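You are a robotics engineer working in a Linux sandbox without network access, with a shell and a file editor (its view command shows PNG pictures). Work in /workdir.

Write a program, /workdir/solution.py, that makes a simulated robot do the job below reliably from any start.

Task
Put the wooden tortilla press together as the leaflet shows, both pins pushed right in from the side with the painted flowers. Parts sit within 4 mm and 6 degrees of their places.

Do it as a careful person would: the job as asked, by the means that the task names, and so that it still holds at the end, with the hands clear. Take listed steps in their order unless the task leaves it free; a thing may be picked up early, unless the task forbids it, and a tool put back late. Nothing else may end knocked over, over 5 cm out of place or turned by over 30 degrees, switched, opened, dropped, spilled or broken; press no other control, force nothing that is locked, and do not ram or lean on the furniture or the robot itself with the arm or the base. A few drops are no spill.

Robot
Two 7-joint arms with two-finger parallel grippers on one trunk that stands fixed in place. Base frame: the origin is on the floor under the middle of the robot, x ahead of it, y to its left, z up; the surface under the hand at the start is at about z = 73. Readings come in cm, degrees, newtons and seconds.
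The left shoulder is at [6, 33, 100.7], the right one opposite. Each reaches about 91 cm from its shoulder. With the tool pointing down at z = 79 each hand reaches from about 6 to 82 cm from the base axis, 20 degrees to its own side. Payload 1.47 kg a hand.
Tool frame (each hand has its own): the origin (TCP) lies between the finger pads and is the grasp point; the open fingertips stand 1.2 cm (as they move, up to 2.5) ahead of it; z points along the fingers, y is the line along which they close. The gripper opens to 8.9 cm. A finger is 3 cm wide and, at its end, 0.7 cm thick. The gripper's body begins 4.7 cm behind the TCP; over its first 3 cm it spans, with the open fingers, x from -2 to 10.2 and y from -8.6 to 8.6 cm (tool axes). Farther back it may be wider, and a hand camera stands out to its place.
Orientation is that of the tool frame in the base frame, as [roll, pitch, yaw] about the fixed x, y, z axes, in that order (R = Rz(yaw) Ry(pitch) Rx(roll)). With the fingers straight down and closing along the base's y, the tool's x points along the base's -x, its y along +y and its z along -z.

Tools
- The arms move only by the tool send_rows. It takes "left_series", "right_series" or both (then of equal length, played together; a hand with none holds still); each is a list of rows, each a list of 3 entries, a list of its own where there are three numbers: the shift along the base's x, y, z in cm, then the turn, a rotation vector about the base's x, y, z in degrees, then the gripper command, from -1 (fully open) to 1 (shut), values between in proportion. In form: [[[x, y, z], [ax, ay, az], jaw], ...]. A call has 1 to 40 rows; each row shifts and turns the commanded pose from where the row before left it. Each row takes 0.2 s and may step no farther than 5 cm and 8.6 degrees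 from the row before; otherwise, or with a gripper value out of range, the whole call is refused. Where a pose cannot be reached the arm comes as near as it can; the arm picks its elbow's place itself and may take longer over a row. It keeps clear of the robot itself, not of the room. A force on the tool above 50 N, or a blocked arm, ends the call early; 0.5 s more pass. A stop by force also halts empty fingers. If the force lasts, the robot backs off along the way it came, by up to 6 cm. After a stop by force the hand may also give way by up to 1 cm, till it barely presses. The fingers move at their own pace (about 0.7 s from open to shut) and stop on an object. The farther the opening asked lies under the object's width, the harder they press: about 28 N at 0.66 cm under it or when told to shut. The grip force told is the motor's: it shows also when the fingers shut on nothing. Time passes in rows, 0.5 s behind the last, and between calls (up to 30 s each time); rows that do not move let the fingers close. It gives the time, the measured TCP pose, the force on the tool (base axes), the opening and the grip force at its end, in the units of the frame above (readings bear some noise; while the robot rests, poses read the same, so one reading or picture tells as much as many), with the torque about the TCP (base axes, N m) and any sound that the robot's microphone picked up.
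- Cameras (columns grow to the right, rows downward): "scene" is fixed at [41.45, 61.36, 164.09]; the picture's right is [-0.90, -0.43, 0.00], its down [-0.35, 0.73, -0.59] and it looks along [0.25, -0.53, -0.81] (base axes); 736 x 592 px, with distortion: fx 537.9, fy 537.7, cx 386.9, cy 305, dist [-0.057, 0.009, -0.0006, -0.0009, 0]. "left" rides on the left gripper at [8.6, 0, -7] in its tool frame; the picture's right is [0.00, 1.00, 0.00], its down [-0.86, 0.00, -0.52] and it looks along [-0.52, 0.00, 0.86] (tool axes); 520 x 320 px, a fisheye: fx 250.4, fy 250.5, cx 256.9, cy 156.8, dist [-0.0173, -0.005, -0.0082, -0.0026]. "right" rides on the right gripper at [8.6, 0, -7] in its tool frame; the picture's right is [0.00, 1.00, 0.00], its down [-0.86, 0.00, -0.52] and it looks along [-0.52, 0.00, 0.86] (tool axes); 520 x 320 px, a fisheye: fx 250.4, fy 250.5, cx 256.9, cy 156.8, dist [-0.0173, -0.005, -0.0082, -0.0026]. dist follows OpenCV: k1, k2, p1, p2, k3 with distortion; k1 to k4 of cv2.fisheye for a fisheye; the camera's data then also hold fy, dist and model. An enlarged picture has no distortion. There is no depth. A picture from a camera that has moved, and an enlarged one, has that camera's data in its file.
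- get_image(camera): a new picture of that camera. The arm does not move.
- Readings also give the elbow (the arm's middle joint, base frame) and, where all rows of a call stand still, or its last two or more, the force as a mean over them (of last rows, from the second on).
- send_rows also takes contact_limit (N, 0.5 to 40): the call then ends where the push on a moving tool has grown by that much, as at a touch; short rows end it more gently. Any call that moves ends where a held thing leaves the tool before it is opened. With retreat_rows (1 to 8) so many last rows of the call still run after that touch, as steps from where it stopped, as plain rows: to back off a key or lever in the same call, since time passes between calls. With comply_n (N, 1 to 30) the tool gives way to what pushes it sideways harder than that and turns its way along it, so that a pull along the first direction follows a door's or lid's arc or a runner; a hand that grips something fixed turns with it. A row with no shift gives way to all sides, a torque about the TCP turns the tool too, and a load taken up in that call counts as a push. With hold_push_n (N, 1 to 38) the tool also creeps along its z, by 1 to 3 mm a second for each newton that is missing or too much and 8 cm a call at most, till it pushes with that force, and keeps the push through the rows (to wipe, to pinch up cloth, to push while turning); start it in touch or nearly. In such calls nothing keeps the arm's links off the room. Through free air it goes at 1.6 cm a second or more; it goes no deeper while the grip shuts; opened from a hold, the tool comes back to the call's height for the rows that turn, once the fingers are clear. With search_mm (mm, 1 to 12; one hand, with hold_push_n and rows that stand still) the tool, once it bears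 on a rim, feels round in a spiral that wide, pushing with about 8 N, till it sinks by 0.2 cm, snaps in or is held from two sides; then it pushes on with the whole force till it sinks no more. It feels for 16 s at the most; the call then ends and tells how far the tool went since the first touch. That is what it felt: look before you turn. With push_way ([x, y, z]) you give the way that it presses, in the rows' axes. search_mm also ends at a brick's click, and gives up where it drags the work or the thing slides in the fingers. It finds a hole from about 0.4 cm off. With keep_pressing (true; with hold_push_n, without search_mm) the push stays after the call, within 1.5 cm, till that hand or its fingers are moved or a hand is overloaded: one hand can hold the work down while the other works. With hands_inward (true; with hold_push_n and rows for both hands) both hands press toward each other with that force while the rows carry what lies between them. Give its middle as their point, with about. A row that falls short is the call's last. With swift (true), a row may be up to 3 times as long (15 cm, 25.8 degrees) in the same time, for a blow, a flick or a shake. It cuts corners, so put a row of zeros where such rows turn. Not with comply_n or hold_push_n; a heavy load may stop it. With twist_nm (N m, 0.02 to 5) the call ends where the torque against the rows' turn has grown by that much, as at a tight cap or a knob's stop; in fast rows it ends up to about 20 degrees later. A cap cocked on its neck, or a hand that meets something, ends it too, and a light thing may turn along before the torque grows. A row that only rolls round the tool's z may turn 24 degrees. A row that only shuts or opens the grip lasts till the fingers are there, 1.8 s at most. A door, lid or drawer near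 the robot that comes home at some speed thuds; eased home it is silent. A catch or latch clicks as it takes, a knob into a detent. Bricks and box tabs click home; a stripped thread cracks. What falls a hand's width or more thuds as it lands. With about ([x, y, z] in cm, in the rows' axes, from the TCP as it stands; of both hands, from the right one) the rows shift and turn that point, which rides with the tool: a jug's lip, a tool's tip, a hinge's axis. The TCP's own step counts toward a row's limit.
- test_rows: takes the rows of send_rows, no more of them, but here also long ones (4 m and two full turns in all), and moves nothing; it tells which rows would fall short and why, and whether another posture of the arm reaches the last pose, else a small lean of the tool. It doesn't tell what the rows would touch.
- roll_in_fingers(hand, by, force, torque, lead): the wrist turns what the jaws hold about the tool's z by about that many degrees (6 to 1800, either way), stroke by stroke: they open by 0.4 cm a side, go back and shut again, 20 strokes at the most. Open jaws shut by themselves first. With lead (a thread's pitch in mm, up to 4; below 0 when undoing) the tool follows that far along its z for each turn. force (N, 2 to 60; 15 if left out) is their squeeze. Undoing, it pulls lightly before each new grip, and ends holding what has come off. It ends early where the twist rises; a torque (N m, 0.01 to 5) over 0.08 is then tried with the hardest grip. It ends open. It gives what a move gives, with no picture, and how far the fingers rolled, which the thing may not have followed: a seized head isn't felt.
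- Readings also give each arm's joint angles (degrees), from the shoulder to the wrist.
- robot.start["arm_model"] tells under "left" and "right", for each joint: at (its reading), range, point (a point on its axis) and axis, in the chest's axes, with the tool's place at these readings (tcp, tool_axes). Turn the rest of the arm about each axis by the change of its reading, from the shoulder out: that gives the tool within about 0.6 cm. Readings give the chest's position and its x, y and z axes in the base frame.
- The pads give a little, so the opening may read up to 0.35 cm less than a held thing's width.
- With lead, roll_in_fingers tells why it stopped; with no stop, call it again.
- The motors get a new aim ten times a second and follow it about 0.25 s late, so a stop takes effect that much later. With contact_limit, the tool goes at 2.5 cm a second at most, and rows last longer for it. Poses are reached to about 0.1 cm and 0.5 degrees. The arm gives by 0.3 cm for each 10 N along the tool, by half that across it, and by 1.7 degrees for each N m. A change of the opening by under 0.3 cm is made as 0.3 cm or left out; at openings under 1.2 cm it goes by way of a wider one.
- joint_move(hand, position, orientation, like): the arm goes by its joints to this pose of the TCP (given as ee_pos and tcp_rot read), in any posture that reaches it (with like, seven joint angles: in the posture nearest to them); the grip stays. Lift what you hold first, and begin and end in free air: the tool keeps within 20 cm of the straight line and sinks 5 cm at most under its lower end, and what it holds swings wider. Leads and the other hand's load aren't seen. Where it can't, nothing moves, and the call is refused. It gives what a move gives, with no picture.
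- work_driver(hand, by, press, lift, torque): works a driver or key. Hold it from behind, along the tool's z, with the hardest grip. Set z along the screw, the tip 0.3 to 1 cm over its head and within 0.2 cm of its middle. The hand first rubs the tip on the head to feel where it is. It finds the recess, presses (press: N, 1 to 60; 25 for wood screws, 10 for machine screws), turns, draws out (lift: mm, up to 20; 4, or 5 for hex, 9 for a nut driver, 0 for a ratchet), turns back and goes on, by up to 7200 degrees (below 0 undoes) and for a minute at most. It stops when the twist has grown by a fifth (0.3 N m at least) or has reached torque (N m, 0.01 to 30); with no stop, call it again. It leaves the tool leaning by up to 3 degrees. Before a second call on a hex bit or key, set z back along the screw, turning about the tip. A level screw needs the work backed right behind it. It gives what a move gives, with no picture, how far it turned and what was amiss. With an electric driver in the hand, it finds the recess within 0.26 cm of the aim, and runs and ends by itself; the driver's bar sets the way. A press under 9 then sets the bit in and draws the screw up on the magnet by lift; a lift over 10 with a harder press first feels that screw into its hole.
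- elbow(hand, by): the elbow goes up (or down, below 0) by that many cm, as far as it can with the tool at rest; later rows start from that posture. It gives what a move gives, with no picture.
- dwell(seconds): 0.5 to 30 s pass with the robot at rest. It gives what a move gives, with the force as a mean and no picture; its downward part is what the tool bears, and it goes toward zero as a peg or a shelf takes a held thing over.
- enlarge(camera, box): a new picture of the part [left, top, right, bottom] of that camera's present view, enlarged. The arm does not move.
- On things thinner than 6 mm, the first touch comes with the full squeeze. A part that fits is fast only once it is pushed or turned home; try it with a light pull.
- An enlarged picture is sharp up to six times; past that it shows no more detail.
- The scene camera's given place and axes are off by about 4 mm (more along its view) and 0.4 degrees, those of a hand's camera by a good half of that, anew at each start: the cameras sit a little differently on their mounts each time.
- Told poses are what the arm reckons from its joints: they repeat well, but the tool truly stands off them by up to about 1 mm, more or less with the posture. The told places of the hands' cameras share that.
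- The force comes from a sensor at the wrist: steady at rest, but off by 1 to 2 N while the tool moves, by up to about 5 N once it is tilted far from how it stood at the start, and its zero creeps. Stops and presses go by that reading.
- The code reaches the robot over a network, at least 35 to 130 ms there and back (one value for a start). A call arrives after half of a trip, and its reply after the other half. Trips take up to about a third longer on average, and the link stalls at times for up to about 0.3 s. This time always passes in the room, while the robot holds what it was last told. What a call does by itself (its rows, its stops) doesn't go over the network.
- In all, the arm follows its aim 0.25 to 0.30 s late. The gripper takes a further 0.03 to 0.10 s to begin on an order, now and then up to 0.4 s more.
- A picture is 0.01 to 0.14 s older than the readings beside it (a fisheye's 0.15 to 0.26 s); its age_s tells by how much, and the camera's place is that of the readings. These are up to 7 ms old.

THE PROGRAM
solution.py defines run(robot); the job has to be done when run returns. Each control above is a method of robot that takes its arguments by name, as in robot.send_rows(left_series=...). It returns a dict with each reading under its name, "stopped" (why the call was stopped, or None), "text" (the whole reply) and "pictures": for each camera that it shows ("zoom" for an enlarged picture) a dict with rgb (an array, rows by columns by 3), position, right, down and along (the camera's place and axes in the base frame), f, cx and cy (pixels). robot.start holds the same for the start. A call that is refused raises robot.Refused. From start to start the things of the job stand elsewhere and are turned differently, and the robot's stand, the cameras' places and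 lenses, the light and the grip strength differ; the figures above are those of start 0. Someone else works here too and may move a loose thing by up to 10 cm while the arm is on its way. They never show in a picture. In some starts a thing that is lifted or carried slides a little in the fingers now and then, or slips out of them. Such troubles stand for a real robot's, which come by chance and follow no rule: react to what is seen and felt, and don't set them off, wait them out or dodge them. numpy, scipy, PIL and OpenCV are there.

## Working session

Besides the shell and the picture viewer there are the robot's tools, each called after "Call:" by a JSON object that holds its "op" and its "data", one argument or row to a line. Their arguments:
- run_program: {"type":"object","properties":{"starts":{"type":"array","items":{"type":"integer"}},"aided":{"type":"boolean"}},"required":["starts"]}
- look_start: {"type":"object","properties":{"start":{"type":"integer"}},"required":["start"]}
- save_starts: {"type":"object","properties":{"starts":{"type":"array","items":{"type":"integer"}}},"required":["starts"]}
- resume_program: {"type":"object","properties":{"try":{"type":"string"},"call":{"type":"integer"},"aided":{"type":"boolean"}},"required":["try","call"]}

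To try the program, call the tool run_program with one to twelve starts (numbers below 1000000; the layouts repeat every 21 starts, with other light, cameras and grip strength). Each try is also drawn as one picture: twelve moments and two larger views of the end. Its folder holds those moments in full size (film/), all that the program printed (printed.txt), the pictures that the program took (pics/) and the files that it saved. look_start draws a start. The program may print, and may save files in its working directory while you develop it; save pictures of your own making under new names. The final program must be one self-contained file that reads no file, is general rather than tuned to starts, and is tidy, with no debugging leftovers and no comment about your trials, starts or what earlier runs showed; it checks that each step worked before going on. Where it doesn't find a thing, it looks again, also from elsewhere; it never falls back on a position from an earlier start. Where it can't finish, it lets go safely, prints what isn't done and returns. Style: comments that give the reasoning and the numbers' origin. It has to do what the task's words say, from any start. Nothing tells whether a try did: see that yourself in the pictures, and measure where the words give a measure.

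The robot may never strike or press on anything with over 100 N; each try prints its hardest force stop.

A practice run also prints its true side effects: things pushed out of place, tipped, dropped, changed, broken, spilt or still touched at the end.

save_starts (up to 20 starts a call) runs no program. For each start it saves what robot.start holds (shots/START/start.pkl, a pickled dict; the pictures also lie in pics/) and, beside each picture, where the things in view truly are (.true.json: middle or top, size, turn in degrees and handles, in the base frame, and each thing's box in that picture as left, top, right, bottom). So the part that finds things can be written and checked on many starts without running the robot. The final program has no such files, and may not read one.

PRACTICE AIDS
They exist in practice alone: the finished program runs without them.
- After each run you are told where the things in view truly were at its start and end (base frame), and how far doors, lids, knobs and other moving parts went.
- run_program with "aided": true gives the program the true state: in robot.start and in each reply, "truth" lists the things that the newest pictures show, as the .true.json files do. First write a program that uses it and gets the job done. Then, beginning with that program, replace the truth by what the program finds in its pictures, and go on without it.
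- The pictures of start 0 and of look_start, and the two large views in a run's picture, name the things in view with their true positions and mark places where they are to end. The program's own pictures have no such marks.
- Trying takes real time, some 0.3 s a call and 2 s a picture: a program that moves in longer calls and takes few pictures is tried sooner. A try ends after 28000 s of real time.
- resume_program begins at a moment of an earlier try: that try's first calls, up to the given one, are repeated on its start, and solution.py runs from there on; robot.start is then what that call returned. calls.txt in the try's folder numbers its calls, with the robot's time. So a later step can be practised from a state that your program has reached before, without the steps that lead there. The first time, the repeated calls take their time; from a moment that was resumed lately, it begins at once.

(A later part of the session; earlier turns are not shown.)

```bash
cd /workdir && cat dev/src/30_vision.py dev/src/40_robot.py
```

```text
# --------------------------------------------------------------------------
# Pictures, and the fit of known shapes to the edges in them
# --------------------------------------------------------------------------

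def soft(value, width):
    return np.clip(0.5 + value / width, 0, 1)


def chroma(rgb):
    """Log ratios red/green and green/blue: they don't change in a shadow."""
    log = np.log(np.maximum(rgb, 0) + 5)
    return log[..., :2] - log[..., 1:]


class Estimate:
    """A pose to be fitted: T0 moved about a pivot, with a spread (cm, degrees)
    for each of the six ways along and about the given axes. With a carrier,
    it also moves as that estimate does."""

    def __init__(self, T0, shift, turn, pivot=(0, 0, 0), axes=np.eye(3), shape=None, carrier=None):
        self.T0, self.shape, self.carrier, self.frame = T0, shape, carrier, pose(apply(T0, pivot), axes)
        self.sigma = np.r_[np.broadcast_to(shift, 3), np.broadcast_to(turn, 3)]
        self.x, self.motion = np.zeros(6), SAME
        self.support, self.seen = 0.0, 0.0

    @property
    def T(self):
        return (self.carrier.motion if self.carrier else SAME) @ self.motion @ self.T0

    def move(self, change):
        self.x = self.x + change
        self.motion = self.frame @ pose(self.x[:3], self.x[3:]) @ inv(self.frame)


def loose(shape, T, shift, turn):
    return Estimate(T, shift, turn, shape.middle, shape=shape)


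class Camera:
    """What is learnt about one camera: its colour cast and how it really sits."""

    def __init__(self, on_hand):
        self.on_hand = on_hand
        self.white = np.array([0.05, 0.12])       # warm room light, till the board has been seen
        error = 0.22 if on_hand else 0.4          # cm and degrees, from the robot's description
        self.mount = Estimate(SAME, (error, error, 1.6 * error), error)


class View:
    def __init__(self, picture, camera, robot_bodies, pads=None):
        self.picture, self.camera, self.robot_bodies, self.pads = picture, camera, robot_bodies, pads
        axes = np.c_[picture["right"], picture["down"], picture["along"]]
        self.told = pose(picture["position"], Rotation.from_matrix(axes).as_matrix())
        self.image = cv2.GaussianBlur(picture["rgb"].astype(np.float32), (0, 0), 0.7)
        self.size = np.array(self.image.shape[1::-1])
        self.f = np.array([picture["f"], picture.get("fy", picture["f"])])
        # Each arm stands up to 1 mm off its told pose, so one's camera is off to the other.
        self.wobble = Estimate(SAME, 0.15, 0.2)
        self.maps_white = None

    @property
    def T(self):
        return self.told @ self.camera.mount.T @ self.wobble.T

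    def project(self, points):
        """Pixels of the points, and which of them lie in the picture."""
        p, model, T = self.picture, self.picture.get("model"), self.T
        x, y, z = T[:3, :3].T @ (points - T[:3, 3]).T
        ahead = z > 0.5
        x, y = x / np.maximum(z, 0.5), y / np.maximum(z, 0.5)
        r2 = x * x + y * y + 1e-12
        if model == "fisheye":
            k1, k2, k3, k4 = p["dist"]
            theta = np.arctan(np.sqrt(r2))
            t2 = theta * theta
            scale = theta * (1 + t2 * (k1 + t2 * (k2 + t2 * (k3 + t2 * k4)))) / np.sqrt(r2)
            x, y, ahead = x * scale, y * scale, ahead & (theta < 1.0)       # the image circle ends there
        elif model:
            k1, k2, p1, p2, k3 = p["dist"]
            scale = 1 + r2 * (k1 + r2 * (k2 + r2 * k3)) + 2 * (p1 * y + p2 * x)
            x, y, ahead = x * scale + p2 * r2, y * scale + p1 * r2, ahead & (r2 < 1.5)
        u, v = x * self.f[0] + p["cx"], y * self.f[1] + p["cy"]
        return np.stack([u, v], 1), ahead & (u > 2) & (v > 2) & (u < self.size[0] - 3) & (v < self.size[1] - 3)

    def unhidden(self, points, bodies, margin=-0.04):
        """Which points neither the bodies nor the robot hide."""
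        eye, clear = self.T[:3, 3], np.ones(len(points), bool)
        for group, extra in ((self.robot_bodies, 0.08), (bodies, margin)):
            for shape, T in group:
                back = inv(T)
                clear[clear] = ~shape.hides(apply(back, eye), apply(back, points[clear]), extra)
        return clear

    @property
    def maps(self):
        """For each pixel and material, how well the colour fits (0 to 1).

        Against the board's white, redness (the first ratio less the second) is
        under -0.1 for the pale wood, 0.1 to 0.25 for the dark wood and over
        0.5 for the pins' heads. Steel and board are both grey."""
        if self.maps_white is not self.camera.white:
            self.maps_white = self.camera.white
            a, b = np.moveaxis(chroma(self.image) - self.camera.white.astype(np.float32), 2, 0)
            value = self.image.max(2)
            lit = soft(value - 22, 12)
            pale = soft(b - 0.2, 0.12) * soft(b - a - 0.01, 0.08) * soft(a - 0.05, 0.08)
            dark = soft(a - b - 0.075, 0.06) * soft(0.38 - a + b, 0.12) * soft(a - 0.02, 0.08)
            red = soft(a - b - 0.4, 0.14)
            grey = soft(0.16 - np.hypot(a, b), 0.14)
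            self._maps = {PALE: pale * lit, DARK: dark * lit, RED: red * lit, WHITE: grey * lit, MIRROR: grey,
                          STEEL: grey * soft(value - 60, 30), BLACK: soft(75 - value, 40)}
        return self._maps

    def sample(self, image, pixels):
        pixels = pixels.astype(np.float32)
        return cv2.remap(image, pixels[..., 0], pixels[..., 1], cv2.INTER_LINEAR,
                         borderMode=cv2.BORDER_REPLICATE)

    def lookup(self, image, points, bodies=None):
        """The image's values at the points, and which of these are in sight."""
        pixels, seen = self.project(points)
        if bodies is not None:
            seen[seen] = self.unhidden(points[seen], bodies)
        column, row = np.round(pixels.clip(0, self.size - 1)).astype(int).T
        return image[row, column], seen


class Edges:
    """The edge points of one shape in one view, each with the three likeliest
    steps in the picture along its normal."""

    def __init__(self, view, target, bodies, reach):
        self.view, self.target = view, target
        shape, T = target.shape, target.T
        sight = unit(apply(inv(T), view.T[:3, 3]) - shape.points)
        a, b = (shape.face_a * sight).sum(1), (shape.face_b * sight).sum(1)
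        rim = ~shape.face_b.any(1)
        outline = (a * b < 0) & ~rim
        crease = ((shape.face_a * shape.face_b).sum(1) < 0.7) & (a > 0.15) & (b > 0.15)
        # A shaft can't be told from its shadow unless it's some 10 pixels wide.
        shaft = np.isin(shape.materials, (MIRROR, STEEL))
        close = view.f[0] > 10 * np.linalg.norm(T[:3, 3] - view.T[:3, 3])
        chosen = np.flatnonzero((outline | crease | (rim & (a > 0.2))) & (close | ~shaft))
        points = apply(T, shape.points[chosen])
        pixels, seen = view.project(points)
        if target is not view.pads:
            seen[seen] = view.unhidden(points[seen], bodies)
        chosen, points, pixels = chosen[seen], points[seen], pixels[seen]
        self.count = len(chosen)
        if not self.count:
            return
        tangent = (view.project(points + 0.01 * shape.tangent[chosen] @ T[:3, :3].T)[0] - pixels) * 100
        self.length = np.linalg.norm(tangent, axis=1) * shape.step[chosen]
        tangent = unit(tangent)
        normal = tangent[:, ::-1] * [-1, 1]
        outward = (shape.face_a + shape.face_b)[chosen] @ T[:3, :3].T
        flip = ((view.project(points + 0.01 * outward)[0] - pixels) * normal).sum(1) < 0
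        normal[flip] *= -1
        self.local, self.slack, self.pixels, self.normal = shape.points[chosen], shape.slack[chosen], pixels, normal
        self.kind, self.shaft = np.where(outline, 0, np.where(rim, 1, 2))[chosen], shaft[chosen]
        self.scale = view.f[0] / np.linalg.norm(points - view.T[:3, 3], axis=1)    # pixels per cm
        self.slope = np.stack([((view.project(points + 0.01 * axis)[0] - pixels) * normal).sum(1)
                               for axis in (X, Y, Z)], 1) * 100
        self.search(shape.materials[chosen], tangent, reach)

    def search(self, materials, tangent, reach):
        view = self.view
        radius = int(np.clip(2.5 * reach * np.median(self.scale), 3, 70))
        offsets = np.arange(-radius - 5, radius + 6)
        line = self.pixels[:, None] + self.normal[:, None] * offsets[:, None]
        rgb = sum(view.sample(view.image, line + tangent[:, None] * k) for k in (-1.2, 0, 1.2)) / 3
        match = np.zeros(line.shape[:2], np.float32)
        for material in set(materials):
            match[materials == material] = view.sample(view.maps[material], line[materials == material])

        def at(values, k):
            return values[:, 5 + k:values.shape[1] - 5 + k]

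        step = np.linalg.norm(np.gradient(rgb, axis=1), axis=2)
        level = 0.02 * rgb.mean(2) + 1.2
        inside, outside = (sum(at(match, k * side) for k in (2, 3, 4)) / 3 for side in (-1, 1))
        kind = self.kind[:, None]
        colour = np.where(kind == 0, (0.03 + inside) * (1 - 0.7 * outside),
                          np.where(kind == 1, 0.1 + 0.7 * np.maximum(inside, outside), 0.4 * inside * outside))
        # A mirror may have any colour. Of its stripes, the outline is the last
        # one before the calm background.
        calm = soft(0.5 - (at(step, 3) + at(step, 4) + at(step, 5)) / (3 * at(step, 0) + 1e-6), 0.8)
        colour[materials == MIRROR] = ((1 - 0.9 * inside * outside) * calm)[materials == MIRROR]
        colour[materials == STEEL] = (inside * (inside - outside).clip(0, 1))[materials == STEEL]
        left, mid, right = at(step, -1), at(step, 0), at(step, 1)
        strength = mid ** 2 / (mid ** 2 + at(level, 0) ** 2 * 2)
        weight = np.where((mid > left) & (mid >= right), strength * colour, 0)
        place = offsets[5:-5] + 0.5 * (left - right) / np.minimum(left - 2 * mid + right, -1e-6)
        best = np.argsort(-weight * np.exp(-(offsets[5:-5] / radius) ** 2), axis=1)[:, :3]
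        self.weight = np.take_along_axis(weight, best, 1)
        self.place = np.take_along_axis(place, best, 1).clip(-100, 100)

    def misses(self):
        """Pixels from each edge point to its three candidates, and the points."""
        points = apply(self.target.T, self.local)
        pixels = self.view.project(points)[0]
        return self.place - ((pixels - self.pixels) * self.normal).sum(1, keepdims=True), points

    def equations(self, tolerance, columns):
        """Weighted residuals and their derivatives by each estimate in columns."""
        miss, points = self.misses()
        sigma = np.hypot(np.hypot(tolerance, self.slack) * self.scale, 0.5)
        share = self.weight * np.exp(-0.5 * (miss / sigma[:, None]) ** 2)
        residual = (share * miss).sum(1) / (share.sum(1) + 1e-9)
        # Errors along an edge go together over some 12 pixels, or 2 cm.
        weight = share.sum(1) / (share.sum(1) + 0.12) * self.length / np.maximum(12, 2 * self.scale) / sigma ** 2
        jacobian = np.zeros((self.count, 6 * len(columns)))
        for k, estimate in enumerate(columns):
            if estimate is self.target or estimate is self.target.carrier:
                frame, sign = estimate.frame @ pose(estimate.x[:3]), 1
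            elif estimate is self.view.wobble or estimate is self.view.camera.mount:
                frame, sign = self.view.T, -1
            else:
                continue
            turning = np.radians(np.cross(points - frame[:3, 3], self.slope))
            jacobian[:, 6 * k:6 * k + 6] = sign * np.hstack([self.slope @ frame[:3, :3], turning @ frame[:3, :3]])
        return jacobian, residual, weight

    def support(self):
        """Length (cm) of the outline that the picture bears out, and of all of it."""
        miss = self.misses()[0]
        near = np.abs(miss) < np.hypot((0.03 + self.slack) * self.scale, 0.9)[:, None]
        length = self.length / self.scale * (self.kind < 2) * np.where(self.shaft, 0.4, 1)      # a shaft's is faint
        return length @ np.minimum((self.weight * near).max(1) / 0.3, 1), length.sum()


def look_up(views, images, points, bodies):
    """For each view and point: the value in that view's image, and whether the point is in sight."""
    return np.moveaxis([view.lookup(image, points, bodies) for view, image in zip(views, images)], 1, 0)


def colour_share(views, shape, T, bodies):
    """The share of the shape, as far as it's in sight, that shows its colour."""
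    points = apply(T, (PIN_HEAD if shape is PIN else shape).template[0])
    values, seen = look_up(views, [view.maps[shape.material] for view in views], points, bodies)
    return ((values * seen).sum() + 1) / (seen.sum() + 1)


def fit(views, targets, bodies, reach=0.5, also=()):
    """Moves the targets (and the cameras' estimates in also) till their edges lie
    on those in the views. The search narrows from reach (cm) round by round.
    Each target gets its support (0 to 1) and the length of its outline in sight (cm)."""
    columns = [*targets, *also]
    prior = np.concatenate([estimate.sigma for estimate in columns]) ** -2.0
    while True:
        hiding = list(bodies) + [(target.shape, target.T) for target in targets]
        groups = [Edges(view, target, hiding, reach) for view in views for target in targets]
        groups += [Edges(view, view.pads, [], reach / 2) for view in views if view.pads and view.camera.mount in also]
        groups = [group for group in groups if group.count]
        for tolerance in reach * np.array([1, 1, 0.7, 0.5, 0.35]):
            normal = np.diag(prior)
            pull = -prior * np.concatenate([estimate.x for estimate in columns])
            for group in groups:
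                jacobian, residual, weight = group.equations(tolerance, columns)
                normal += (jacobian.T * weight) @ jacobian
                pull += (jacobian.T * weight) @ residual
            for estimate, change in zip(columns, np.linalg.solve(normal, pull).reshape(-1, 6)):
                estimate.move(change)
        if reach < 0.06:
            break
        reach *= 0.5
    for target in targets:
        found, target.seen = np.sum([(0, 0)] + [g.support() for g in groups if g.target is target], 0)
        others = [body for body in hiding if body[0] is not target.shape or gap(body[1], target.T)[0] > 0.5]
        target.support = found / max(target.seen, 3.0) * colour_share(views, target.shape, target.T, others)


# --------------------------------------------------------------------------
# The arms
# --------------------------------------------------------------------------

class Trouble(Exception):
    """A step didn't work out; the caller looks again and tries anew."""


TOUCH = 6.0                             # N; well over the 1 to 2 N that the sensor is off in motion
TOOL_DOWN = np.diag([-1.0, 1, -1])      # fingers down, the camera on the robot's side


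def tool_pose(at, yaw=0.0, swing=(0, 0, 0)):
    return pose(at, swing) @ turned(Z, yaw) @ pose(turn=TOOL_DOWN)


def swing_and_yaw(T):
    """Splits a tool's orientation into its lean from the vertical and its yaw."""
    swing = unit(np.cross(-Z, T[:3, 2])) * angle_between(-Z, T[:3, 2])
    return swing, heading((pose(turn=-swing) @ T)[:3, 0]) - 180


def glide(A, B, step=3.5, turn=7.0, extra_yaw=0.0):
    """The poses after A on a straight line to B. Lean and yaw change evenly, and
    extra_yaw of a full turn takes the long way round."""
    (swing_a, yaw_a), (swing_b, yaw_b) = swing_and_yaw(A), swing_and_yaw(B)
    shift, swing, yaw = B[:3, 3] - A[:3, 3], swing_b - swing_a, wrap(yaw_b - yaw_a) + extra_yaw
    count = int(max(np.linalg.norm(shift) / step, (np.linalg.norm(swing) + abs(yaw)) / turn)) + 1
    return [tool_pose(A[:3, 3] + s * shift, yaw_a + s * yaw, swing_a + s * swing)
            for s in np.arange(1, count + 1) / count]


def limb(a, b, radius):
    """A rod round the line from a to b, standing for a link of an arm."""
    ball = radius * unit([v for v in itertools.product((-1, 0, 1), repeat=3) if any(v)])
    return Shape().solid(np.vstack([a + ball, b + ball])).done(), np.eye(4)


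class Arm:
    # From the arm model: shoulder to elbow, elbow to wrist, the wrist's offsets
    # along and across the tool, and the forearm axis's angle to its link.
    UPPER, FORE, ALONG, ACROSS, CRANK = 29.77, 35.12, 24.7, 7.6, np.radians(12.75)

    def __init__(self, rig, name):
        self.rig, self.name, self.side = rig, name, 1 if name == "left" else -1
        self.model = rig.robot.start["arm_model"][name]
        self.chest = pose(rig.state["chest position"], np.transpose(rig.state["chest axes"]))
        self.shoulder = apply(self.chest, self.model["point"][0])
        self.jaw = -1.0
        self.load = None          # the part in the fingers
        self.grip = None          # and its pose in the tool frame
        self.failures = []        # tool poses that didn't work out
        # Out of the other arm's way, and leaning so that its camera watches the press.
        self.park = tool_pose((31, 48 * self.side, 103), -55 * self.side,
                              apply(turned(Z, -55 * self.side), -42 * Y))

    def reading(self, what):
        return np.array(self.rig.state[f"{self.name}_{what}"], float)

    @property
    def T(self):
        return pose(self.reading("ee_pos"),
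                    Rotation.from_euler("xyz", self.reading("tcp_rot"), degrees=True).as_matrix())

    @property
    def opening(self):
        return float(self.reading("gripper_width"))

    @property
    def force(self):
        return self.reading("ft_force")

    def bodies(self):
        """The hand and the links as they stand now."""
        moved, points = self.chest, []
        for point, axis, change in zip(self.model["point"], self.model["axis"],
                                       self.reading("joint angles") - self.model["at"]):
            points.append(apply(moved, point))
            moved = moved @ pose(point) @ turned(axis, change) @ pose(-np.array(point))
        hub = apply(self.T, -self.ALONG * Z)
        return [(hand_shape(round(self.opening, 1)), self.T), limb(points[0], points[3], 12),
                limb(points[3], points[4], 10), limb(points[4], hub, 6.5)]

    def posture(self, poses):
        """For each tool pose, with the elbow up: the spare reach (cm), the
        wrist's bend, and the last joint's angle. A straight or side-turned wrist
        counts as no bend, as the arm swings its elbow about wildly there."""
        poses = np.asarray(poses)
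        z = poses[:, :3, 2]
        hub = poses[:, :3, 3] - self.ALONG * z - self.shoulder

        def across(v):
            return unit(v - z * (v * z).sum(1, keepdims=True))

        outward = offset = across(hub * [1, 1, 0] + 0.3 * np.linalg.norm(hub, axis=1, keepdims=True) * Z)
        for _ in range(6):
            wrist = hub - self.ACROSS * offset
            d = np.linalg.norm(wrist, axis=1)
            inner = np.arccos(np.clip((d ** 2 + self.FORE ** 2 - self.UPPER ** 2) / (2 * d * self.FORE), -1, 1))
            pitch = (np.arcsin(wrist[:, 2] / d) - inner - self.CRANK)[:, None]
            forearm = unit(wrist * [1, 1, 0]) * np.cos(pitch) + Z * np.sin(pitch)
            offset = across(forearm)
        bend = np.degrees(np.arccos((forearm * z).sum(1).clip(-1, 1))) * ((offset * outward).sum(1) > 0.3)
        roll = np.degrees(np.arctan2((offset * poses[:, :3, 1]).sum(1), (offset * poses[:, :3, 0]).sum(1)))
        return self.UPPER + self.FORE - d, bend * (d > 17), roll * self.side

    def strain(self, poses):
        """0 for an easy pose, more near the arm's limits, the other arm's shoulder
        and parked hand or a pose that has failed, and infinite beyond the limits."""
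        spare, bend, roll = self.posture(poses)
        other, tcp, z = self.rig.other(self), poses[:, :3, 3], poses[:, :3, 2]
        apart = np.minimum(np.linalg.norm(tcp - 12 * z - other.park[:3, 3], axis=1),
                           np.linalg.norm(tcp - self.ALONG * z - other.shoulder, axis=1))
        cost = (np.maximum(3.5 - spare, 0) / 2 + np.maximum(28 - bend, 0) / 12
                + np.maximum(np.abs(roll) - 165, 0) / 20 + np.maximum(36 - apart, 0) / 4)
        for T in self.failures:
            cost += 3 * (np.abs(poses - T) < [0.3, 0.3, 0.3, 4]).all((1, 2))
        return np.where((spare > 0.9) & (bend > 16) & (apart > 28), cost, np.inf)

    def pulled_in(self, T):
        """The pose, drawn towards the shoulder as far as the reach demands."""
        while self.posture([T])[0][0] < 1.5:
            T = shifted(T, unit(self.shoulder - T[:3, 3]) * [0.5, 0.5, 0])
        return T

    def sweep(self, stations):
        """Poses from here through the stations. Where the last joint would run into
        its stop, the leg after the first station turns the other way round."""
        def through(extra_yaw):
            legs = zip([self.T] + stations, stations)
            return [T for k, (A, B) in enumerate(legs) for T in glide(A, B, extra_yaw=extra_yaw * (k == 1))]

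        rolls = np.r_[self.reading("joint angles")[6], self.posture(through(0))[2]]
        return through(-360 * self.side * np.round(np.unwrap(rolls, period=360)[-1] / 360))

    def raise_elbow(self):
        """An elbow that has swung aside stays there, and would cost reach later."""
        hub = apply(self.T, -self.ALONG * Z) - self.shoulder
        if abs((self.reading("elbow") - self.shoulder) @ unit(np.cross(hub, Z))) > 7:
            self.rig.state = self.rig.robot.elbow(hand=self.name, by=25)

    def rows(self, poses, jaw):
        rows, last = [], self.T
        for T in poses:
            rows.append([(T[:3, 3] - last[:3, 3]).tolist(), rotvec(T @ inv(last)).tolist(), float(jaw)])
            last = T
        return rows

    def reaches(self, poses):
        """Asks the robot whether it can follow the poses. Long rows will do for that."""
        stride = len(poses) // 38 + 1
        rows = self.rows(poses[::-stride][::-1], self.jaw)
        try:
            return "fall short" not in self.rig.robot.test_rows(**{self.name + "_series": rows})["text"]
        except self.rig.robot.Refused:
            return False

    def follow(self, poses, opening=None, **options):
        """Plays the poses, and tells why the arm stopped, if it did."""
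        if opening is not None:
            self.jaw = float(np.clip(1 - 2 * opening / FULL_OPENING, -1, 1))
        rows = self.rows(poses, self.jaw)
        for first in range(0, len(rows), 40):
            self.rig.state = self.rig.robot.send_rows(
                **{self.name + "_series": rows[first:first + 40]}, **options)
            if self.rig.state["stopped"]:
                return self.rig.state["stopped"]
        return None

    def go(self, T, step=1.5, **options):
        """A straight move that comes to rest, since pictures lag the arm."""
        return self.follow(glide(self.T, T, step, min(4 * step, 7)) + [T], **options)

    def fingers(self, opening):
        self.follow([self.T], opening)


class Rig:
    """The robot's two arms and three cameras."""

    def __init__(self, robot):
        self.robot, self.state = robot, robot.start
        self.left, self.right = self.arms = Arm(self, "left"), Arm(self, "right")
        self.cameras = {name: Camera(name != "scene") for name in ("scene", "left", "right")}
        self.wide = {name: self.view(name, picture) for name, picture in robot.start["pictures"].items()}
        self.lens = {arm.name: inv(arm.T) @ self.wide[arm.name].told for arm in self.arms}

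    def other(self, arm):
        return self.left if arm is self.right else self.right

    def view(self, name, picture):
        bodies, pads = [], None
        for arm in self.arms:
            if arm.name == name:
                bodies.append((hand_shape(round(arm.opening, 1), False), arm.T))
                pads = loose(pad_edges(arm.opening), arm.T, 0, 0)
            else:
                bodies += arm.bodies()
        return View(picture, self.cameras[name], bodies, pads)

    def look(self, name):
        return self.view(name, self.robot.get_image(camera=name)["pictures"][name])

    def zoom(self, arm, points):
        """An enlarged picture round the points. Its box counts in undistorted pixels."""
        wide = copy.copy(self.wide[arm.name])
        wide.picture, wide.told = {**wide.picture, "model": None}, arm.T @ self.lens[arm.name]
        pixels = wide.project(points)[0].clip(0, wide.size)
        low, high = pixels.min(0), pixels.max(0)
        half = np.clip((high - low) / 2 + 8, wide.size.min() / 9, wide.size / 2)
        middle = np.clip((low + high) / 2, half, wide.size - half)
        reply = self.robot.enlarge(camera=arm.name, box=[int(v) for v in np.r_[middle - half, middle + half]])
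        return self.view(arm.name, reply["pictures"]["zoom"])
```

```bash
cd /workdir && cat dev/src/45_parts.py dev/src/50_find.py
```

```text
# --------------------------------------------------------------------------
# The parts: how they rest, how they can be held, and where they go
# --------------------------------------------------------------------------

SLACK = 1.3                       # the fingers come in this much wider than the part
ALLOWED = np.array([0.4, 6.0])    # cm and degrees off its place, from the task


class Grasp:
    """The tool's pose in a part's frame. Fitting is the extra cost of putting
    the part into the press held like this. Squared is the grasp that it
    becomes once the pads lie flat on the part."""

    def __init__(self, T, width, cost=0.0, fitting=np.inf, squared=None):
        self.T, self.width, self.cost, self.fitting, self.squared = T, width, cost, fitting, squared or self

    def askew(self, roll, yaw):
        """The hand turned against the part's faces, and wider by what that takes."""
        pads, (a, b) = pose((fingertip(self.width) - 1) * Z), np.radians(np.abs([roll, yaw]))
        width = round(self.width / np.cos(b) + 3 * np.tan(b) + 2 * np.sin(a), 1)
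        return Grasp(self.T @ pads @ turned(X, roll) @ turned(Z, yaw) @ inv(pads), width,
                     self.cost + (roll / 12) ** 2 + (yaw / 18) ** 2, squared=self)

    def bites(self, shape):
        """Whether the open hand is clear of the part, and both pads reach 4 mm down its faces."""
        x, y, z = apply(inv(self.T), shape.skin).T
        y = y[(np.abs(x) < 1.4) & (z < fingertip(self.squared.width) - 0.66) & (np.abs(y) < self.width / 2 + 0.3)]
        return (len(y) and min(y.max(), -y.min()) > 0.4 * self.squared.width
                and clearances(hand_shape(self.width + SLACK), self.T, [(shape, SAME)])[0] > 0.2)

    def outline(self):
        """The hand's corners in the part's frame, as columns."""
        corners = apply(self.T, hand_shape(self.width).corners)
        return np.c_[corners, np.ones(len(corners))].T


def raised(tool, by):
    """The tool moved upwards, as nearly as can be while the pads slide along the faces between them."""
    return shifted(tool, by * unit(Z - tool[:3, 1] * tool[2, 1]))


def from_above(tips, closing, angle, width):
    """The tool with its fingertips at a point. They close along an axis and
    lean about it, with the camera low at angles over 0."""
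    return pose(tips, np.c_[np.cross(closing, -Z), closing, -Z]) @ turned(Y, -angle) @ pose(-fingertip(width) * Z)


def flat_grasps(shape, point, closing, width, angles, fitting=lambda side, angle: np.inf):
    """Grasps on two parallel faces. They cost more the less of the pads bears."""
    pad = np.array([(x, 0, fingertip(width) - z) for x in np.arange(-1.4, 1.5, 0.2) for z in np.arange(0.1, 3.7, 0.2)])
    for side, angle, depth in itertools.product((1, -1), angles, np.arange(1.3, -0.6, -0.25)):
        T = from_above(point, side * closing, angle, width) @ pose(depth * Z)
        area = 0.04 * (shape.distances(apply(T, pad)) < 0).sum()
        if area > 1.3 and clearances(hand_shape(width + SLACK), T, [(shape, SAME)])[0] > 0.3:
            yield Grasp(T, width, 0.3 * max(8 - area, 0), fitting(side, angle))


def post_grasps(shape):
    # With the camera a little low it has the best view of the foot and the mortise.
    def fitting(side, angle):
        return abs(angle - 10) / 60 if -30 <= angle <= 40 else np.inf

    upright = range(-50, 51, 10)
    lying = [sign * angle for sign in (1, -1) for angle in (60, 75, 90, 105, 120, 130)]
    for closing, width in ((Y, 1.8), (X, 3.0)):
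        yield from flat_grasps(shape, (0, 0, 0), closing, width, upright, fitting)
        yield from flat_grasps(shape, shape.middle, closing, width, lying)


def bar_grasps(shape, x):
    # The camera is to ride over the hinge, where it sees the bar's end and both posts.
    def fitting(side, angle):
        return abs(angle) / 60 if side * x > 0 else np.inf

    return flat_grasps(shape, (x, 0, 0), Y, 3.0, range(-30, 31, 5), fitting)


def lever_grasps():
    """It's the same upside down, and may have fallen on its side."""
    for grasp in bar_grasps(LEVER, -6.5):
        yield grasp
        yield Grasp(turned(X, 180) @ grasp.T, grasp.width, grasp.cost, grasp.fitting)
    for roll, angle in itertools.product((90, -90), (-30, -15, 0, 15, 30)):
        for side in (1, -1):
            yield Grasp(turned(X, roll) @ from_above((-10, 0, 0), side * Y, angle, 2.6), 2.6)


def pin_grasps():
    # The 3 cm pads end 6 mm short of the head's face, which has to meet the post.
    # The tips stay 3.5 mm above the board, whether the pin is on its rests or
    # lies flat. The camera must be able to see the pin's tip.
    for side, lean, depth in itertools.product((1, -1), range(-20, 31, 5), (1.3, 0.8)):
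        tips = (0, -0.6 - 1.5 * np.cos(np.radians(lean)), 1.5 * np.sin(np.radians(abs(lean))) - depth)
        fitting = abs(lean - 20) / 25 + 0.5 * (side > 0) if lean >= 0 else np.inf
        if depth > 1 or -5 <= lean <= 20:
            yield Grasp(from_above(tips, side * X, -side * lean, 2.3), 2.3, 2 * (1.3 - depth), fitting)


def spare_grasps(shape):
    """Grasps all along a part, good only for fetching it from an awkward place."""
    if shape is PIN:
        for side, lean, along in itertools.product((1, -1), range(-60, 61, 15), (-1, 0, 1)):
            yield Grasp(from_above(PIN_HEAD.middle, side * X, lean, 2.3) @ pose((along, 0, 0.7)), 2.3)
    elif shape in (PLATE, LEVER):
        for x in (5, 12, 15.5) if shape is PLATE else (-3, -10, -13, -16):
            yield from flat_grasps(shape, x * X, Y, 3.0, range(-45, 46, 15))
    else:
        angles = [sign * angle for sign in (1, -1) for angle in range(45, 136, 15)]
        for z in np.linspace(shape.corners[:, 2].min() + 1.3, 0.3, 5):
            for closing, width in ((Y, 1.8), (X, 3.0)):
                yield from flat_grasps(shape, z * Z, closing, width, angles)


class Kind:
    """Rests are the ways a part can lie on a flat top, the usual one first.
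    Twins are the turns that make no difference to it. Lookalikes are turns about
    a point that change its outline so little that only its edges tell them apart."""

    def __init__(self, name, shape, rests, twins, grasps, lookalikes=(), about=None):
        self.name, self.shape, self.rests, self.twins, self.grasps = name, shape, rests, twins, list(grasps)
        self.body = PIN_HEAD if shape is PIN else shape       # what shows well of it
        about = pose(shape.middle if about is None else about)
        self.lookalikes = [SAME] + [about @ turn @ inv(about) for turn in lookalikes]

    def all_grasps(self):
        return self.grasps + list(spare_grasps(self.shape))


SHORT, TALL = (Kind(name, shape, [SAME, turned(X, 90), turned(Y, 90), turned(X, -90), turned(Y, -90)],
                    [SAME, turned(Z, 180)], post_grasps(shape),
                    [turned(Z, 45), turned(Z, 90), turned(Z, 135), turned(X, 180), turned(X, 180) @ turned(Z, 90)])
               for name, shape in (("short post", SHORT_POST), ("tall post", TALL_POST)))
# The plate is held 2 cm off its middle of mass, the light lever 6 cm, towards their hinges.
PLATE_KIND = Kind("plate", PLATE, [SAME], [SAME], bar_grasps(PLATE, 8.5),
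                  [turned(Z, yaw) for yaw in (90, 180, 270)], (HINGE_X, 0, 0))
LEVER_KIND = Kind("lever", LEVER, [turned(X, roll) for roll in (0, 90, 180, -90)], [SAME, turned(X, 180)],
                  lever_grasps(), [turned(Z, 180), turned(X, 90), turned(X, 90) @ turned(Z, 180)])
# A pin lies with its tip down, or level on its rests with 5.5 mm of air under its head.
PIN_DIP = 4.5
PIN_KIND = Kind("pin", PIN, [turned(X, -PIN_DIP), pose(0.55 * Z)],
                [turned(Y, roll) for roll in (0, 12, -12, 24, -24)], pin_grasps())


class Part:
    def __init__(self, kind):
        self.kind, self.shape = kind, kind.shape
        self.T = None            # where it was last seen; None while it's lost
        self.step = None         # the step that has put it into the press


class Step:
    """A part goes to its place along a way, the last stroke (cm) of it in a close fit."""

    def __init__(self, text, kind, x, y, stroke, way=-Z):
        self.text, self.kind, self.stroke, self.way = text, kind, stroke, way
        self.goal = pose((x, y, PLATE_HINGE_Z if x < 0 else LEVER_HINGE_Z))
        self.tip = way * (kind.shape.corners @ way).max()      # what goes in first

    def off(self, T):
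        """How far a part with this pose in the press frame is from its place:
        (cm, degrees). How a pin is turned about itself doesn't matter."""
        off = inv(self.goal) @ T
        turn = (angle_between(off[:3, 1], Y) if self.kind is PIN_KIND
                else min(gap(off, twin)[1] for twin in self.kind.twins))
        return np.array([max(gap(off, SAME, point)[0] for point in (0 * Z, self.kind.shape.middle)), turn])

    def begun(self, T):
        """Whether such a part is in its place at least part of the way."""
        back = np.clip((self.goal - T)[:3, 3] @ self.way, 0, self.stroke)
        return (self.off(shifted(T, back * self.way)) < 1.5 * ALLOWED).all()


# The leaflet's order. Of two posts the far one goes first, so as not to be in the other's way.
STEPS = [Step("far short post", SHORT, -HINGE_X, POST_Y, MORTISE_DEPTH),
         Step("near short post", SHORT, -HINGE_X, -POST_Y, MORTISE_DEPTH),
         Step("plate", PLATE_KIND, -HINGE_X, 0, POST_TOP + 1.4),
         Step("plate's pin", PIN_KIND, -HINGE_X, -POST_FACE_Y, SHAFT_LENGTH, Y),
         Step("far tall post", TALL, HINGE_X, POST_Y, MORTISE_DEPTH),
         Step("near tall post", TALL, HINGE_X, -POST_Y, MORTISE_DEPTH),
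         Step("lever", LEVER_KIND, HINGE_X, 0, POST_TOP + 1.3),
         Step("lever's pin", PIN_KIND, HINGE_X, -POST_FACE_Y, SHAFT_LENGTH, Y)]


# --------------------------------------------------------------------------
# Finding things: a colour's visual hull, a template on it, then the edge fit
# --------------------------------------------------------------------------

TABLE_TOP = 73.0                       # from the robot's description; the fit refines it
CELL = 0.6                             # a third of a post's thickness
FIELD = np.array([[14, -72, TABLE_TOP - 1.5], [100, 72, TABLE_TOP + 16]])     # all that the arms reach


class Hull:
    """Grids over the field, with values from 0 to 1, for one material.

    Possible: all views that see the cell show the material there.
    Sure: the same, without those where a known thing of that colour stands behind it.
    Edges: by how much more the views show an edge there than round about."""

    def __init__(self, views, material, bodies, floors=()):
        size = np.ceil((FIELD[1] - FIELD[0]) / CELL).astype(int)
        points = FIELD[0] + CELL * np.indices(size).reshape(3, -1).T
        maps = [view.maps[material] for view in views]
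        hits = sum(np.prod(view.lookup(image, points), 0) for view, image in zip(views, maps))
        likely = np.flatnonzero((hits > 1.5) & (points[:, 2] > TABLE_TOP))
        for shape, T in [*bodies, *floors]:
            likely = likely[shape.distances(apply(inv(T), points[likely]), 0.5) > 0]
        points, alike = points[likely], [body for body in bodies if body[0].material == material]

        def grid(values):
            return np.bincount(likely, values, size.prod()).reshape(size).astype(np.float32)

        values, seen = look_up(views, maps, points, bodies)
        telling = [view.unhidden(points + 40 * unit(points - view.T[:3, 3]), alike) for view in views]
        unrefuted = np.exp(-0.5 * ((1 - values) * seen).sum(0))
        self.possible, self.sure = (grid(np.minimum((values * counts).sum(0) / 3, 1) * unrefuted)
                                    for counts in (seen, seen * telling))
        # An edge is a step in brightness of a quarter or so, within five pixels.
        near = np.ones((5, 5))
        steps = [soft(cv2.morphologyEx(np.log(view.image.mean(2) + 10), cv2.MORPH_GRADIENT, near) - 0.25, 0.3)
                 * cv2.dilate(image, near) for view, image in zip(views, maps)]
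        edges = grid((look_up(views, steps, points, None)[0] * seen).sum(0) / (seen.sum(0) + 2))
        self.edges = edges - uniform_filter(edges, 5)

    def clear(self, shape, T):
        cells = np.argwhere(self.possible > 0)
        cells = tuple(cells[shape.distances(apply(inv(T), FIELD[0] + CELL * cells)) < 1].T)
        self.possible[cells] = self.sure[cells] = 0


def resting_poses(hull, shape, rest, count):
    """The poses, resting that way at any yaw, in which the shape fills the hull best, with their scores."""
    inside, around = shape.template
    anchor = inside[np.argmin(np.linalg.norm(inside - inside.mean(0), axis=1))]
    big = shape.radius > 10
    cells = np.argwhere(hull.sure > 0.3)
    cells = cells[(cells[:, :2] % (1 + big) == 0).all(1)]
    if not len(cells):
        return []
    pad = int(2 * shape.radius / CELL) + 4
    padded = np.pad(hull.sure, pad)
    strides = np.array(padded.strides) // padded.itemsize
    index = ((cells + pad) @ strides)[:, None]
    turns = [turned(Z, yaw) @ rest for yaw in range(0, 360, 5 if big else 15)]

    def filling(points, turn):
        return padded.ravel()[index + np.round(apply(turn, points - anchor) / CELL).astype(int) @ strides].mean(1)

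    scores = np.array([filling(inside, turn) - filling(around, turn) for turn in turns])
    best, found = scores.max(0), []
    while best.max() > 0.1 and len(found) < count:
        k = best.argmax()
        found.append((best[k], shifted(turns[scores[:, k].argmax()] @ pose(-anchor), FIELD[0] + CELL * cells[k])))
        best[np.linalg.norm((cells - cells[k])[:, :2], axis=1) * CELL < 1.5] = 0
    return found


def leaning_poses(hull, shape, rests):
    """After a fall a part may lean any way, even on a thing of its own colour, where only
    its edges give it away. This tries poses at random, and lets the best ones climb."""
    rng, cells, tries = np.random.default_rng(0), np.argwhere(hull.possible > 0.5), 30000
    if not len(cells):
        return []
    sharp = (np.abs((shape.face_a * shape.face_b).sum(1)) < 0.5) & shape.face_b.any(1)
    terms = [(hull.possible, shape.template[0][:60], 1), (hull.possible, shape.template[1][:80], -0.5),
             (hull.edges, rng.permutation(shape.points[sharp])[:120], 4)]

    def score(at, turns):
        total = 0
        for grid, points, weight in terms:
            index = np.rint((turns @ (points - shape.middle).T + (at - FIELD[0])[:, :, None]) / CELL).astype(np.int32)
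            total += weight * grid.take(np.ravel_multi_index(index.swapaxes(0, 1), grid.shape, "clip")).mean(1)
        return total

    def random_turns(spread, count):
        return Rotation.from_rotvec(rng.normal(0, spread, (count, 3)), degrees=True).as_matrix()

    at = FIELD[0] + CELL * rng.choice(cells, tries)
    turns = random_turns((0, 0, 360), tries) @ random_turns((14, 14, 0), tries) @ rng.choice(rests, tries)[:, :3, :3]
    scores = score(at, turns)
    best = np.argsort(-scores)[:400]
    at, turns, scores = at[best], turns[best], scores[best]
    for stride in np.geomspace(1.2, 0.15, 300):
        new_at, new_turns = at + rng.normal(0, stride, at.shape), random_turns(4 * stride, len(at)) @ turns
        new_scores = score(new_at, new_turns)
        better = new_scores > scores
        at[better], turns[better], scores[better] = new_at[better], new_turns[better], new_scores[better]
    found = []
    for k in np.argsort(-scores):
        T = pose(at[k], turns[k]) @ pose(-shape.middle)
        if len(found) < 6 and all((np.array(gap(T, other, shape.middle)) > (1.2, 7)).any() for other in found):
            found.append(T)
    return found


def pin_poses(views, hull, bodies):
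    """A pin's head is a red blob, and its shaft a bright grey ridge that runs out from it."""
    ridges = [view.maps[MIRROR] * soft(cv2.morphologyEx(grey, cv2.MORPH_TOPHAT, np.ones((9, 9))) / grey - 0.12, 0.2)
              for view in views for grey in [view.image.mean(2) + 10]]
    found = []
    for head in better_half(resting_poses(hull, PIN_HEAD, SAME, 4)):
        poses = [pose(apply(head, PIN_HEAD.middle), Z * yaw) @ turned(X, pitch) @ pose(-PIN_HEAD.middle)
                 for yaw in range(0, 360, 3) for pitch in PIN_DIP * np.arange(-10, 11)]
        # The gleam lies on the shaft's upper side.
        points = np.vstack([apply(T, np.outer(np.linspace(1, 7, 12), Y) + 0.35 * Z) for T in poses])
        values, seen = look_up(views, ridges, points, bodies)
        scores = ((values * seen).sum(0) / (seen.sum(0) + 1)).reshape(len(poses), -1).mean(1)
        found.append((scores.max(), poses[scores.argmax()]))
    return found


def rough_poses(views, hull, kind, bodies):
    """Yields lists of poses to start a fit from, the likeliest list first."""
    if kind is PIN_KIND:
        yield better_half(pin_poses(views, hull, bodies))
    else:
        yield better_half([found for k, rest in enumerate(kind.rests[:3])
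                           for found in resting_poses(hull, kind.shape, rest, 2 if k else 5)])
        yield leaning_poses(hull, kind.shape, kind.rests)


def fits(views, shape, poses, bodies, reach=0.6, also=()):
    """Fits the shape from each of the poses; the result that agrees best comes first."""
    estimates = [loose(shape, T, 0.6, (4, 4, 12)) for T in poses]
    for estimate in estimates:
        fit(views, [estimate], bodies, reach, also)
    return sorted(estimates, key=lambda estimate: -estimate.support)


def refit(views, shape, T, bodies, shift, turn):
    """Fits a shape whose pose is nearly known. A wide search can catch on
    like edges behind it, a narrow one can fall short, so the best one counts."""
    estimates = []
    for reach in (0.1, 0.22, 0.45):
        estimates.append(loose(shape, T, shift, turn))
        fit(views, estimates[-1:], bodies, reach)
    return max(estimates, key=lambda estimate: estimate.support)


def better_half(scored_poses):
    best = max([score for score, _ in scored_poses], default=0)
    return [T for score, T in scored_poses if score > 0.5 * best]


def learn_white(views, points, bodies, share):
    """Sets each camera's white from that share of the points which is brightest."""
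    for camera in {view.camera for view in views}:
        rgb = np.vstack([values[seen] for values, seen in
                         (view.lookup(view.image, points, bodies) for view in views if view.camera is camera)])
        if len(rgb) > 100:
            camera.white = np.median(chroma(rgb[rgb.min(1) >= np.quantile(rgb.min(1), 1 - share)]), 0)
```

```bash
cd /workdir && cat dev/src/60_bench.py
```

```text
# --------------------------------------------------------------------------
# What is known of the bench, and the ways across it
# --------------------------------------------------------------------------

# Tool places and yaws for the left hand, mirrored for the right: over the near
# table, the board's front and its far corner, outwards from the middle, and
# inwards from the side. They are 12 cm and more above the tallest part.
SURVEY = [((37, 22, 100), 15), ((52, 14, 97), 20), ((66, 35, 98), 25), ((65, 11, 97), 85), ((66, 42, 98), 255)]
SEEN_WELL = 0.45          # true fits have 0.6 to 0.9 of support, false ones up to 0.3
SEEN_FAIRLY = 0.35        # seen at a low angle, the varnish mirrors the room and hides the colour


class Bench:
    def __init__(self, rig):
        self.rig = rig
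        self.site = None          # the base's frame with y away from the robot,
        self.press = None         # and with y away from the flowers
        self.parts = [Part(step.kind) for step in STEPS]
        self.surveys = 0
        self.changed = True       # something isn't where it was thought to be

    def lose(self, part):
        part.T, part.step, self.changed = None, None, True

    def floors(self):
        return [(TABLE, self.site), (BOARD, self.site), (BASE, self.press)]

    def level(self, points):
        """The height of the floor under each point."""
        levels = np.zeros(len(points))
        for shape, T in self.floors():
            low, high, local = shape.corners.min(0), shape.corners.max(0), apply(inv(T), points)
            levels[((local > low) & (local < high))[:, :2].all(1)] = T[2, 3] + high[2]
        return levels

    def things(self, *without):
        """All that stands on the table and the board."""
        if self.site is None:
            return []
        for arm in self.rig.arms:
            if arm.load:
                arm.load.T = arm.T @ arm.grip
        return ([(FITTINGS, self.site), (LEAFLET, self.site @ LEAFLET_PLACE)]
                + [(part.shape, part.T) for part in self.parts if part.T is not None and part not in without])

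    def screens(self, *without):
        """All that can hide something from a camera."""
        return [(BASE, self.press)] + self.things(*without)

    def loose_parts(self):
        return [part for part in self.parts if part.step is None and part.T is not None]

    def open_steps(self):
        return [step for step in STEPS if all(part.step is not step for part in self.parts)]

    def hinge(self, step):
        """The parts, in their order, that are already at the same end of the base as a step's."""
        return [part for other in STEPS[:STEPS.index(step)] for part in self.parts
                if part.step is other and other.goal[0, 3] == step.goal[0, 3]]

    def move_press(self, T):
        for part in self.parts:
            if part.step:
                part.T = T @ inv(self.press) @ part.T
        self.press = T

    # ---- moving about

    def travel(self, arm, goal, opening=None):
        """Up, across and down, as low as is safe, so that nothing could fall far.
        The fingers narrow on the way, but spread only at its end."""
        spread = opening is not None and opening > arm.opening + 0.3
        for poses in self.routes(arm, goal):
            if arm.reaches(poses):
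                stopped = arm.follow(poses + [goal] * 2, None if spread else opening)
                if stopped:
                    raise Trouble(f"the {arm.name} arm stopped on its way: {stopped}")
                arm.raise_elbow()
                if gap(arm.T, goal)[0] > 1:
                    arm.failures.append(goal)
                    raise Trouble(f"the {arm.name} arm fell short")
                if spread:
                    arm.fingers(opening)
                return
        arm.failures.append(goal)
        raise Trouble(f"the {arm.name} arm finds no way")

    def routes(self, arm, goal):
        start = arm.T
        bodies = self.floors() + self.things(arm.load) if self.site is not None else []
        moving = [(hand_shape(round(arm.opening, 1)), SAME)] + ([(arm.load.shape, arm.grip)] if arm.load else [])

        def room(T):
            return min([2.0] + [d for shape, held in moving for d in clearances(shape, T @ held, bodies)])

        enough = min(room(start), room(goal)) - 0.1
        awkward = []
        for height in np.arange(max(start[2, 3], goal[2, 3]), 112, 3.0):
            up, over = (arm.pulled_in(shifted(T, (height - T[2, 3]) * Z)) for T in (start, goal))
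            direct = arm.sweep([up, over, goal])
            middle = direct[len(direct) // 2]
            upright = arm.pulled_in(tool_pose([*middle[:2, 3], height], swing_and_yaw(middle)[1]))
            for poses in (direct, arm.sweep([up, upright, over, goal])):
                if all(room(T) >= enough for T in poses):
                    if (arm.posture(poses)[1] > 12).all():
                        yield poses
                    else:
                        awkward.append(poses)
        yield from awkward

    def park(self, arm):
        if gap(arm.T, arm.park)[0] > 2:
            try:
                self.travel(arm, arm.park, FULL_OPENING)
            except Trouble:
                # Hemmed in by the robot itself, the arm can still feel its way out, as near the line as it gets.
                arm.follow(arm.sweep([shifted(arm.T, (arm.park - arm.T)[2, 3] * Z), arm.park]), contact_limit=TOUCH)
                raise

    # ---- looking

    def survey(self):
        """Looks at the whole bench with all cameras, each time from other places."""
        aside = np.random.default_rng(self.surveys).uniform(-1, 1, 4) * [4, 7, 2, 10] * (self.surveys > 0)
        self.surveys += 1
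        views = []
        for arm in self.rig.arms:
            self.park(self.rig.other(arm))
            for (x, y, z), yaw in SURVEY:
                T = tool_pose(aside[:3] + (x, y * arm.side, z), (yaw + abs(aside[3])) * arm.side)
                self.travel(arm, arm.pulled_in(T), FULL_OPENING)
                views.append(self.rig.look(arm.name))
        self.park(arm)
        self.understand(views + [self.rig.look("scene")])

    def understand(self, views):
        first = self.site is None
        if first:
            self.find_site(views)
        else:
            self.find_base(views)
        self.confirm(views, self.loose_parts())
        self.find_missing(views)
        # Only now the parts in the press, as one that has fallen may be hiding them.
        if not self.confirm(views, [part for part in self.parts if part.step]):
            self.find_missing(views)
        if first:
            self.calibrate(views, 0.25)
            self.find_flowers(views)
        for part in self.loose_parts():
            self.settle(part)
        self.changed = False

    def find_missing(self, views):
        for step in self.open_steps():
            self.find_begun(step, views)
        hulls = {}
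        # Big parts first, as they hide the small ones.
        for part in sorted(self.parts, key=lambda part: -part.shape.radius):
            if part.T is None:
                material = part.shape.material
                if material not in hulls:
                    hulls[material] = Hull(views, material, self.screens(), self.floors())
                self.find(part, views, hulls[material])

    def find_site(self, views):
        """The board, with all that is fixed on it and behind it, is laid out round the base."""
        # It is the brightest thing in front of the robot.
        learn_white(views, np.array([(x, y, TABLE_TOP) for x in range(40, 86) for y in range(-40, 41)]), [], 0.2)
        self.find_base(views)
        self.site = self.press
        board = [(x, y, BOARD_Z) for x in range(-34, 35) for y in range(-18, 15)]
        learn_white(views, apply(self.site, board), self.screens(), 0.5)
        self.calibrate(views, 0.8)

    def find_base(self, views):
        """Looks for the base where it was, if it has been seen before, and then all over the bench."""
        last = self.press
        yaw = -90 if last is None else heading(last[:3, 0])

        def lay(T):
            # Of its two like ends, each stays on its side.
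            height = T[2, 3] if self.site is None else self.site[2, 3]
            self.move_press(pose([*T[:2, 3], height], Z * (yaw + wrap(2 * (heading(T[:3, 0]) - yaw)) / 2)))

        def fitted(T):
            lay(T)
            return fits(views, BASE, [self.press], self.things(), 1.0)

        found = [] if last is None else fitted(last)
        if not found or found[0].support < SEEN_WELL:
            for T in better_half(resting_poses(Hull(views, DARK, []), BASE, SAME, 4)):
                found += fitted(T)
        base = max(found, key=lambda estimate: estimate.support, default=None)
        if base is None or base.support < 0.3:
            self.move_press(last)
            raise Trouble("the base isn't to be seen")
        lay(base.T)

    def find_flowers(self, views):
        """They are cream on the dark wood, in the middle of one long side."""
        patch, shares = np.mgrid[-4.5:4.5:0.2, -8.62:-8:1, -2.2:-1.2:0.2].reshape(3, -1).T, []
        sides = [self.site, self.site @ turned(Z, 180)]
        for T in sides:
            values, seen = look_up(views, [view.maps[DARK] for view in views], apply(T, patch), self.screens())
            # A side that no camera sees counts as half-way between plain and painted.
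            shares.append((((1 - values) * seen).sum() + 0.25 * 50) / (seen.sum() + 50))
        self.press = sides[np.argmax(shares)]

    def find_begun(self, step, views):
        """Looks whether a lost part is in a step's place, wholly or part of the way."""
        part = next((part for part in self.parts if part.T is None and part.kind is step.kind), None)
        if part:
            poses = [self.press @ shifted(step.goal, -back * step.way) for back in np.arange(0, step.stroke)]
            best = fits(views, part.shape, poses, self.screens())[0]
            T = inv(self.press) @ best.T
            if best.support > SEEN_WELL and step.begun(T):
                part.T, part.step = best.T, step if (step.off(T) < 0.8 * ALLOWED).all() else None

    def calibrate(self, views, reach):
        """Fits the cameras' mounts together with everything that has been found."""
        base, board = (loose(shape, self.site, (0.5, 0.5, 0.3), (0.05, 0.05, 1)) for shape in (BASE, BOARD))
        parts = {part: loose(part.shape, part.T, 0.3, 2) for part in self.loose_parts()}
        fit(views, [base, board, *parts.values()], self.things(*parts), reach,
            [camera.mount for camera in self.rig.cameras.values()])
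        self.site = self.press = base.T
        for part, estimate in parts.items():
            part.T = estimate.T

    def find(self, part, views, hull):
        kind, best = part.kind, None
        for poses in rough_poses(views, hull, kind, self.screens()):
            roughs = fits(views, part.shape, poses, self.screens())
            for rough in sorted(roughs, key=lambda rough: not self.at_rest(part.shape, rough.T))[:4]:
                for estimate in fits(views, part.shape, [rough.T @ turn for turn in kind.lookalikes], self.screens()):
                    if (estimate.support > (best.support if best else SEEN_WELL)
                            and estimate.seen > 2 * part.shape.radius and self.at_rest(part.shape, estimate.T)):
                        best = estimate
                if best and best.support > 0.75:
                    break
            if best and best.support > 0.7:
                break
        if best:
            part.T = best.T
            hull.clear(part.shape, part.T)

    def settle(self, part):
        """Lays a part's pose flat if it's nearly so, since a fit is weakest in height and tilt.
        Tells whether it lies flat on one floor; across an edge it may be rolled or tilted."""
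        corners, middle = apply(part.T, part.kind.body.corners), apply(part.T, part.kind.body.middle)
        level, least = self.level([middle])[0], 0.6
        for rest in part.kind.rests:
            up = part.T[:3, :3] @ rest[2, :3]
            tilt = angle_between(up, Z)
            change = pose(middle, unit(np.cross(up, Z)) * tilt) @ pose(-middle)
            change[2, 3] += level + rest[2, 3] - apply(change @ part.T, part.shape.corners)[:, 2].min()
            moved = np.linalg.norm(apply(change, corners) - corners, axis=1).max()
            if moved < least and tilt < 7:
                least, flat = moved, change @ part.T
        one_floor = np.ptp(self.level(apply(part.T, part.shape.corners))) < 0.1
        if least < (0.6 if one_floor else 0.2):
            part.T = flat
        return one_floor and least < 0.6

    def at_rest(self, shape, T):
        """Whether a thing so placed bears on something, and runs into nothing."""
        bodies = self.floors() + self.things()
        room = clearances(shape, T, bodies)
        shared = max((body.distances(apply(inv(U) @ T, shape.template[0])) < 0).mean() for body, U in bodies)
        return (min(room) > -0.6 and shared < 0.2
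                and any(d < 0.6 for d, (body, _) in zip(room, bodies) if body is not LEAFLET))

    def confirm(self, views, parts):
        """Tells whether the parts are where they were, and forgets those that are seen not to be."""
        for part in parts:
            estimate = loose(part.shape, part.T, 0.15, 1.5)
            fit(views, [estimate], self.screens(part), 0.25)
            if estimate.seen > 2 * part.shape.radius and estimate.support < 0.25:
                self.lose(part)
        return all(part.T is not None for part in parts)
```

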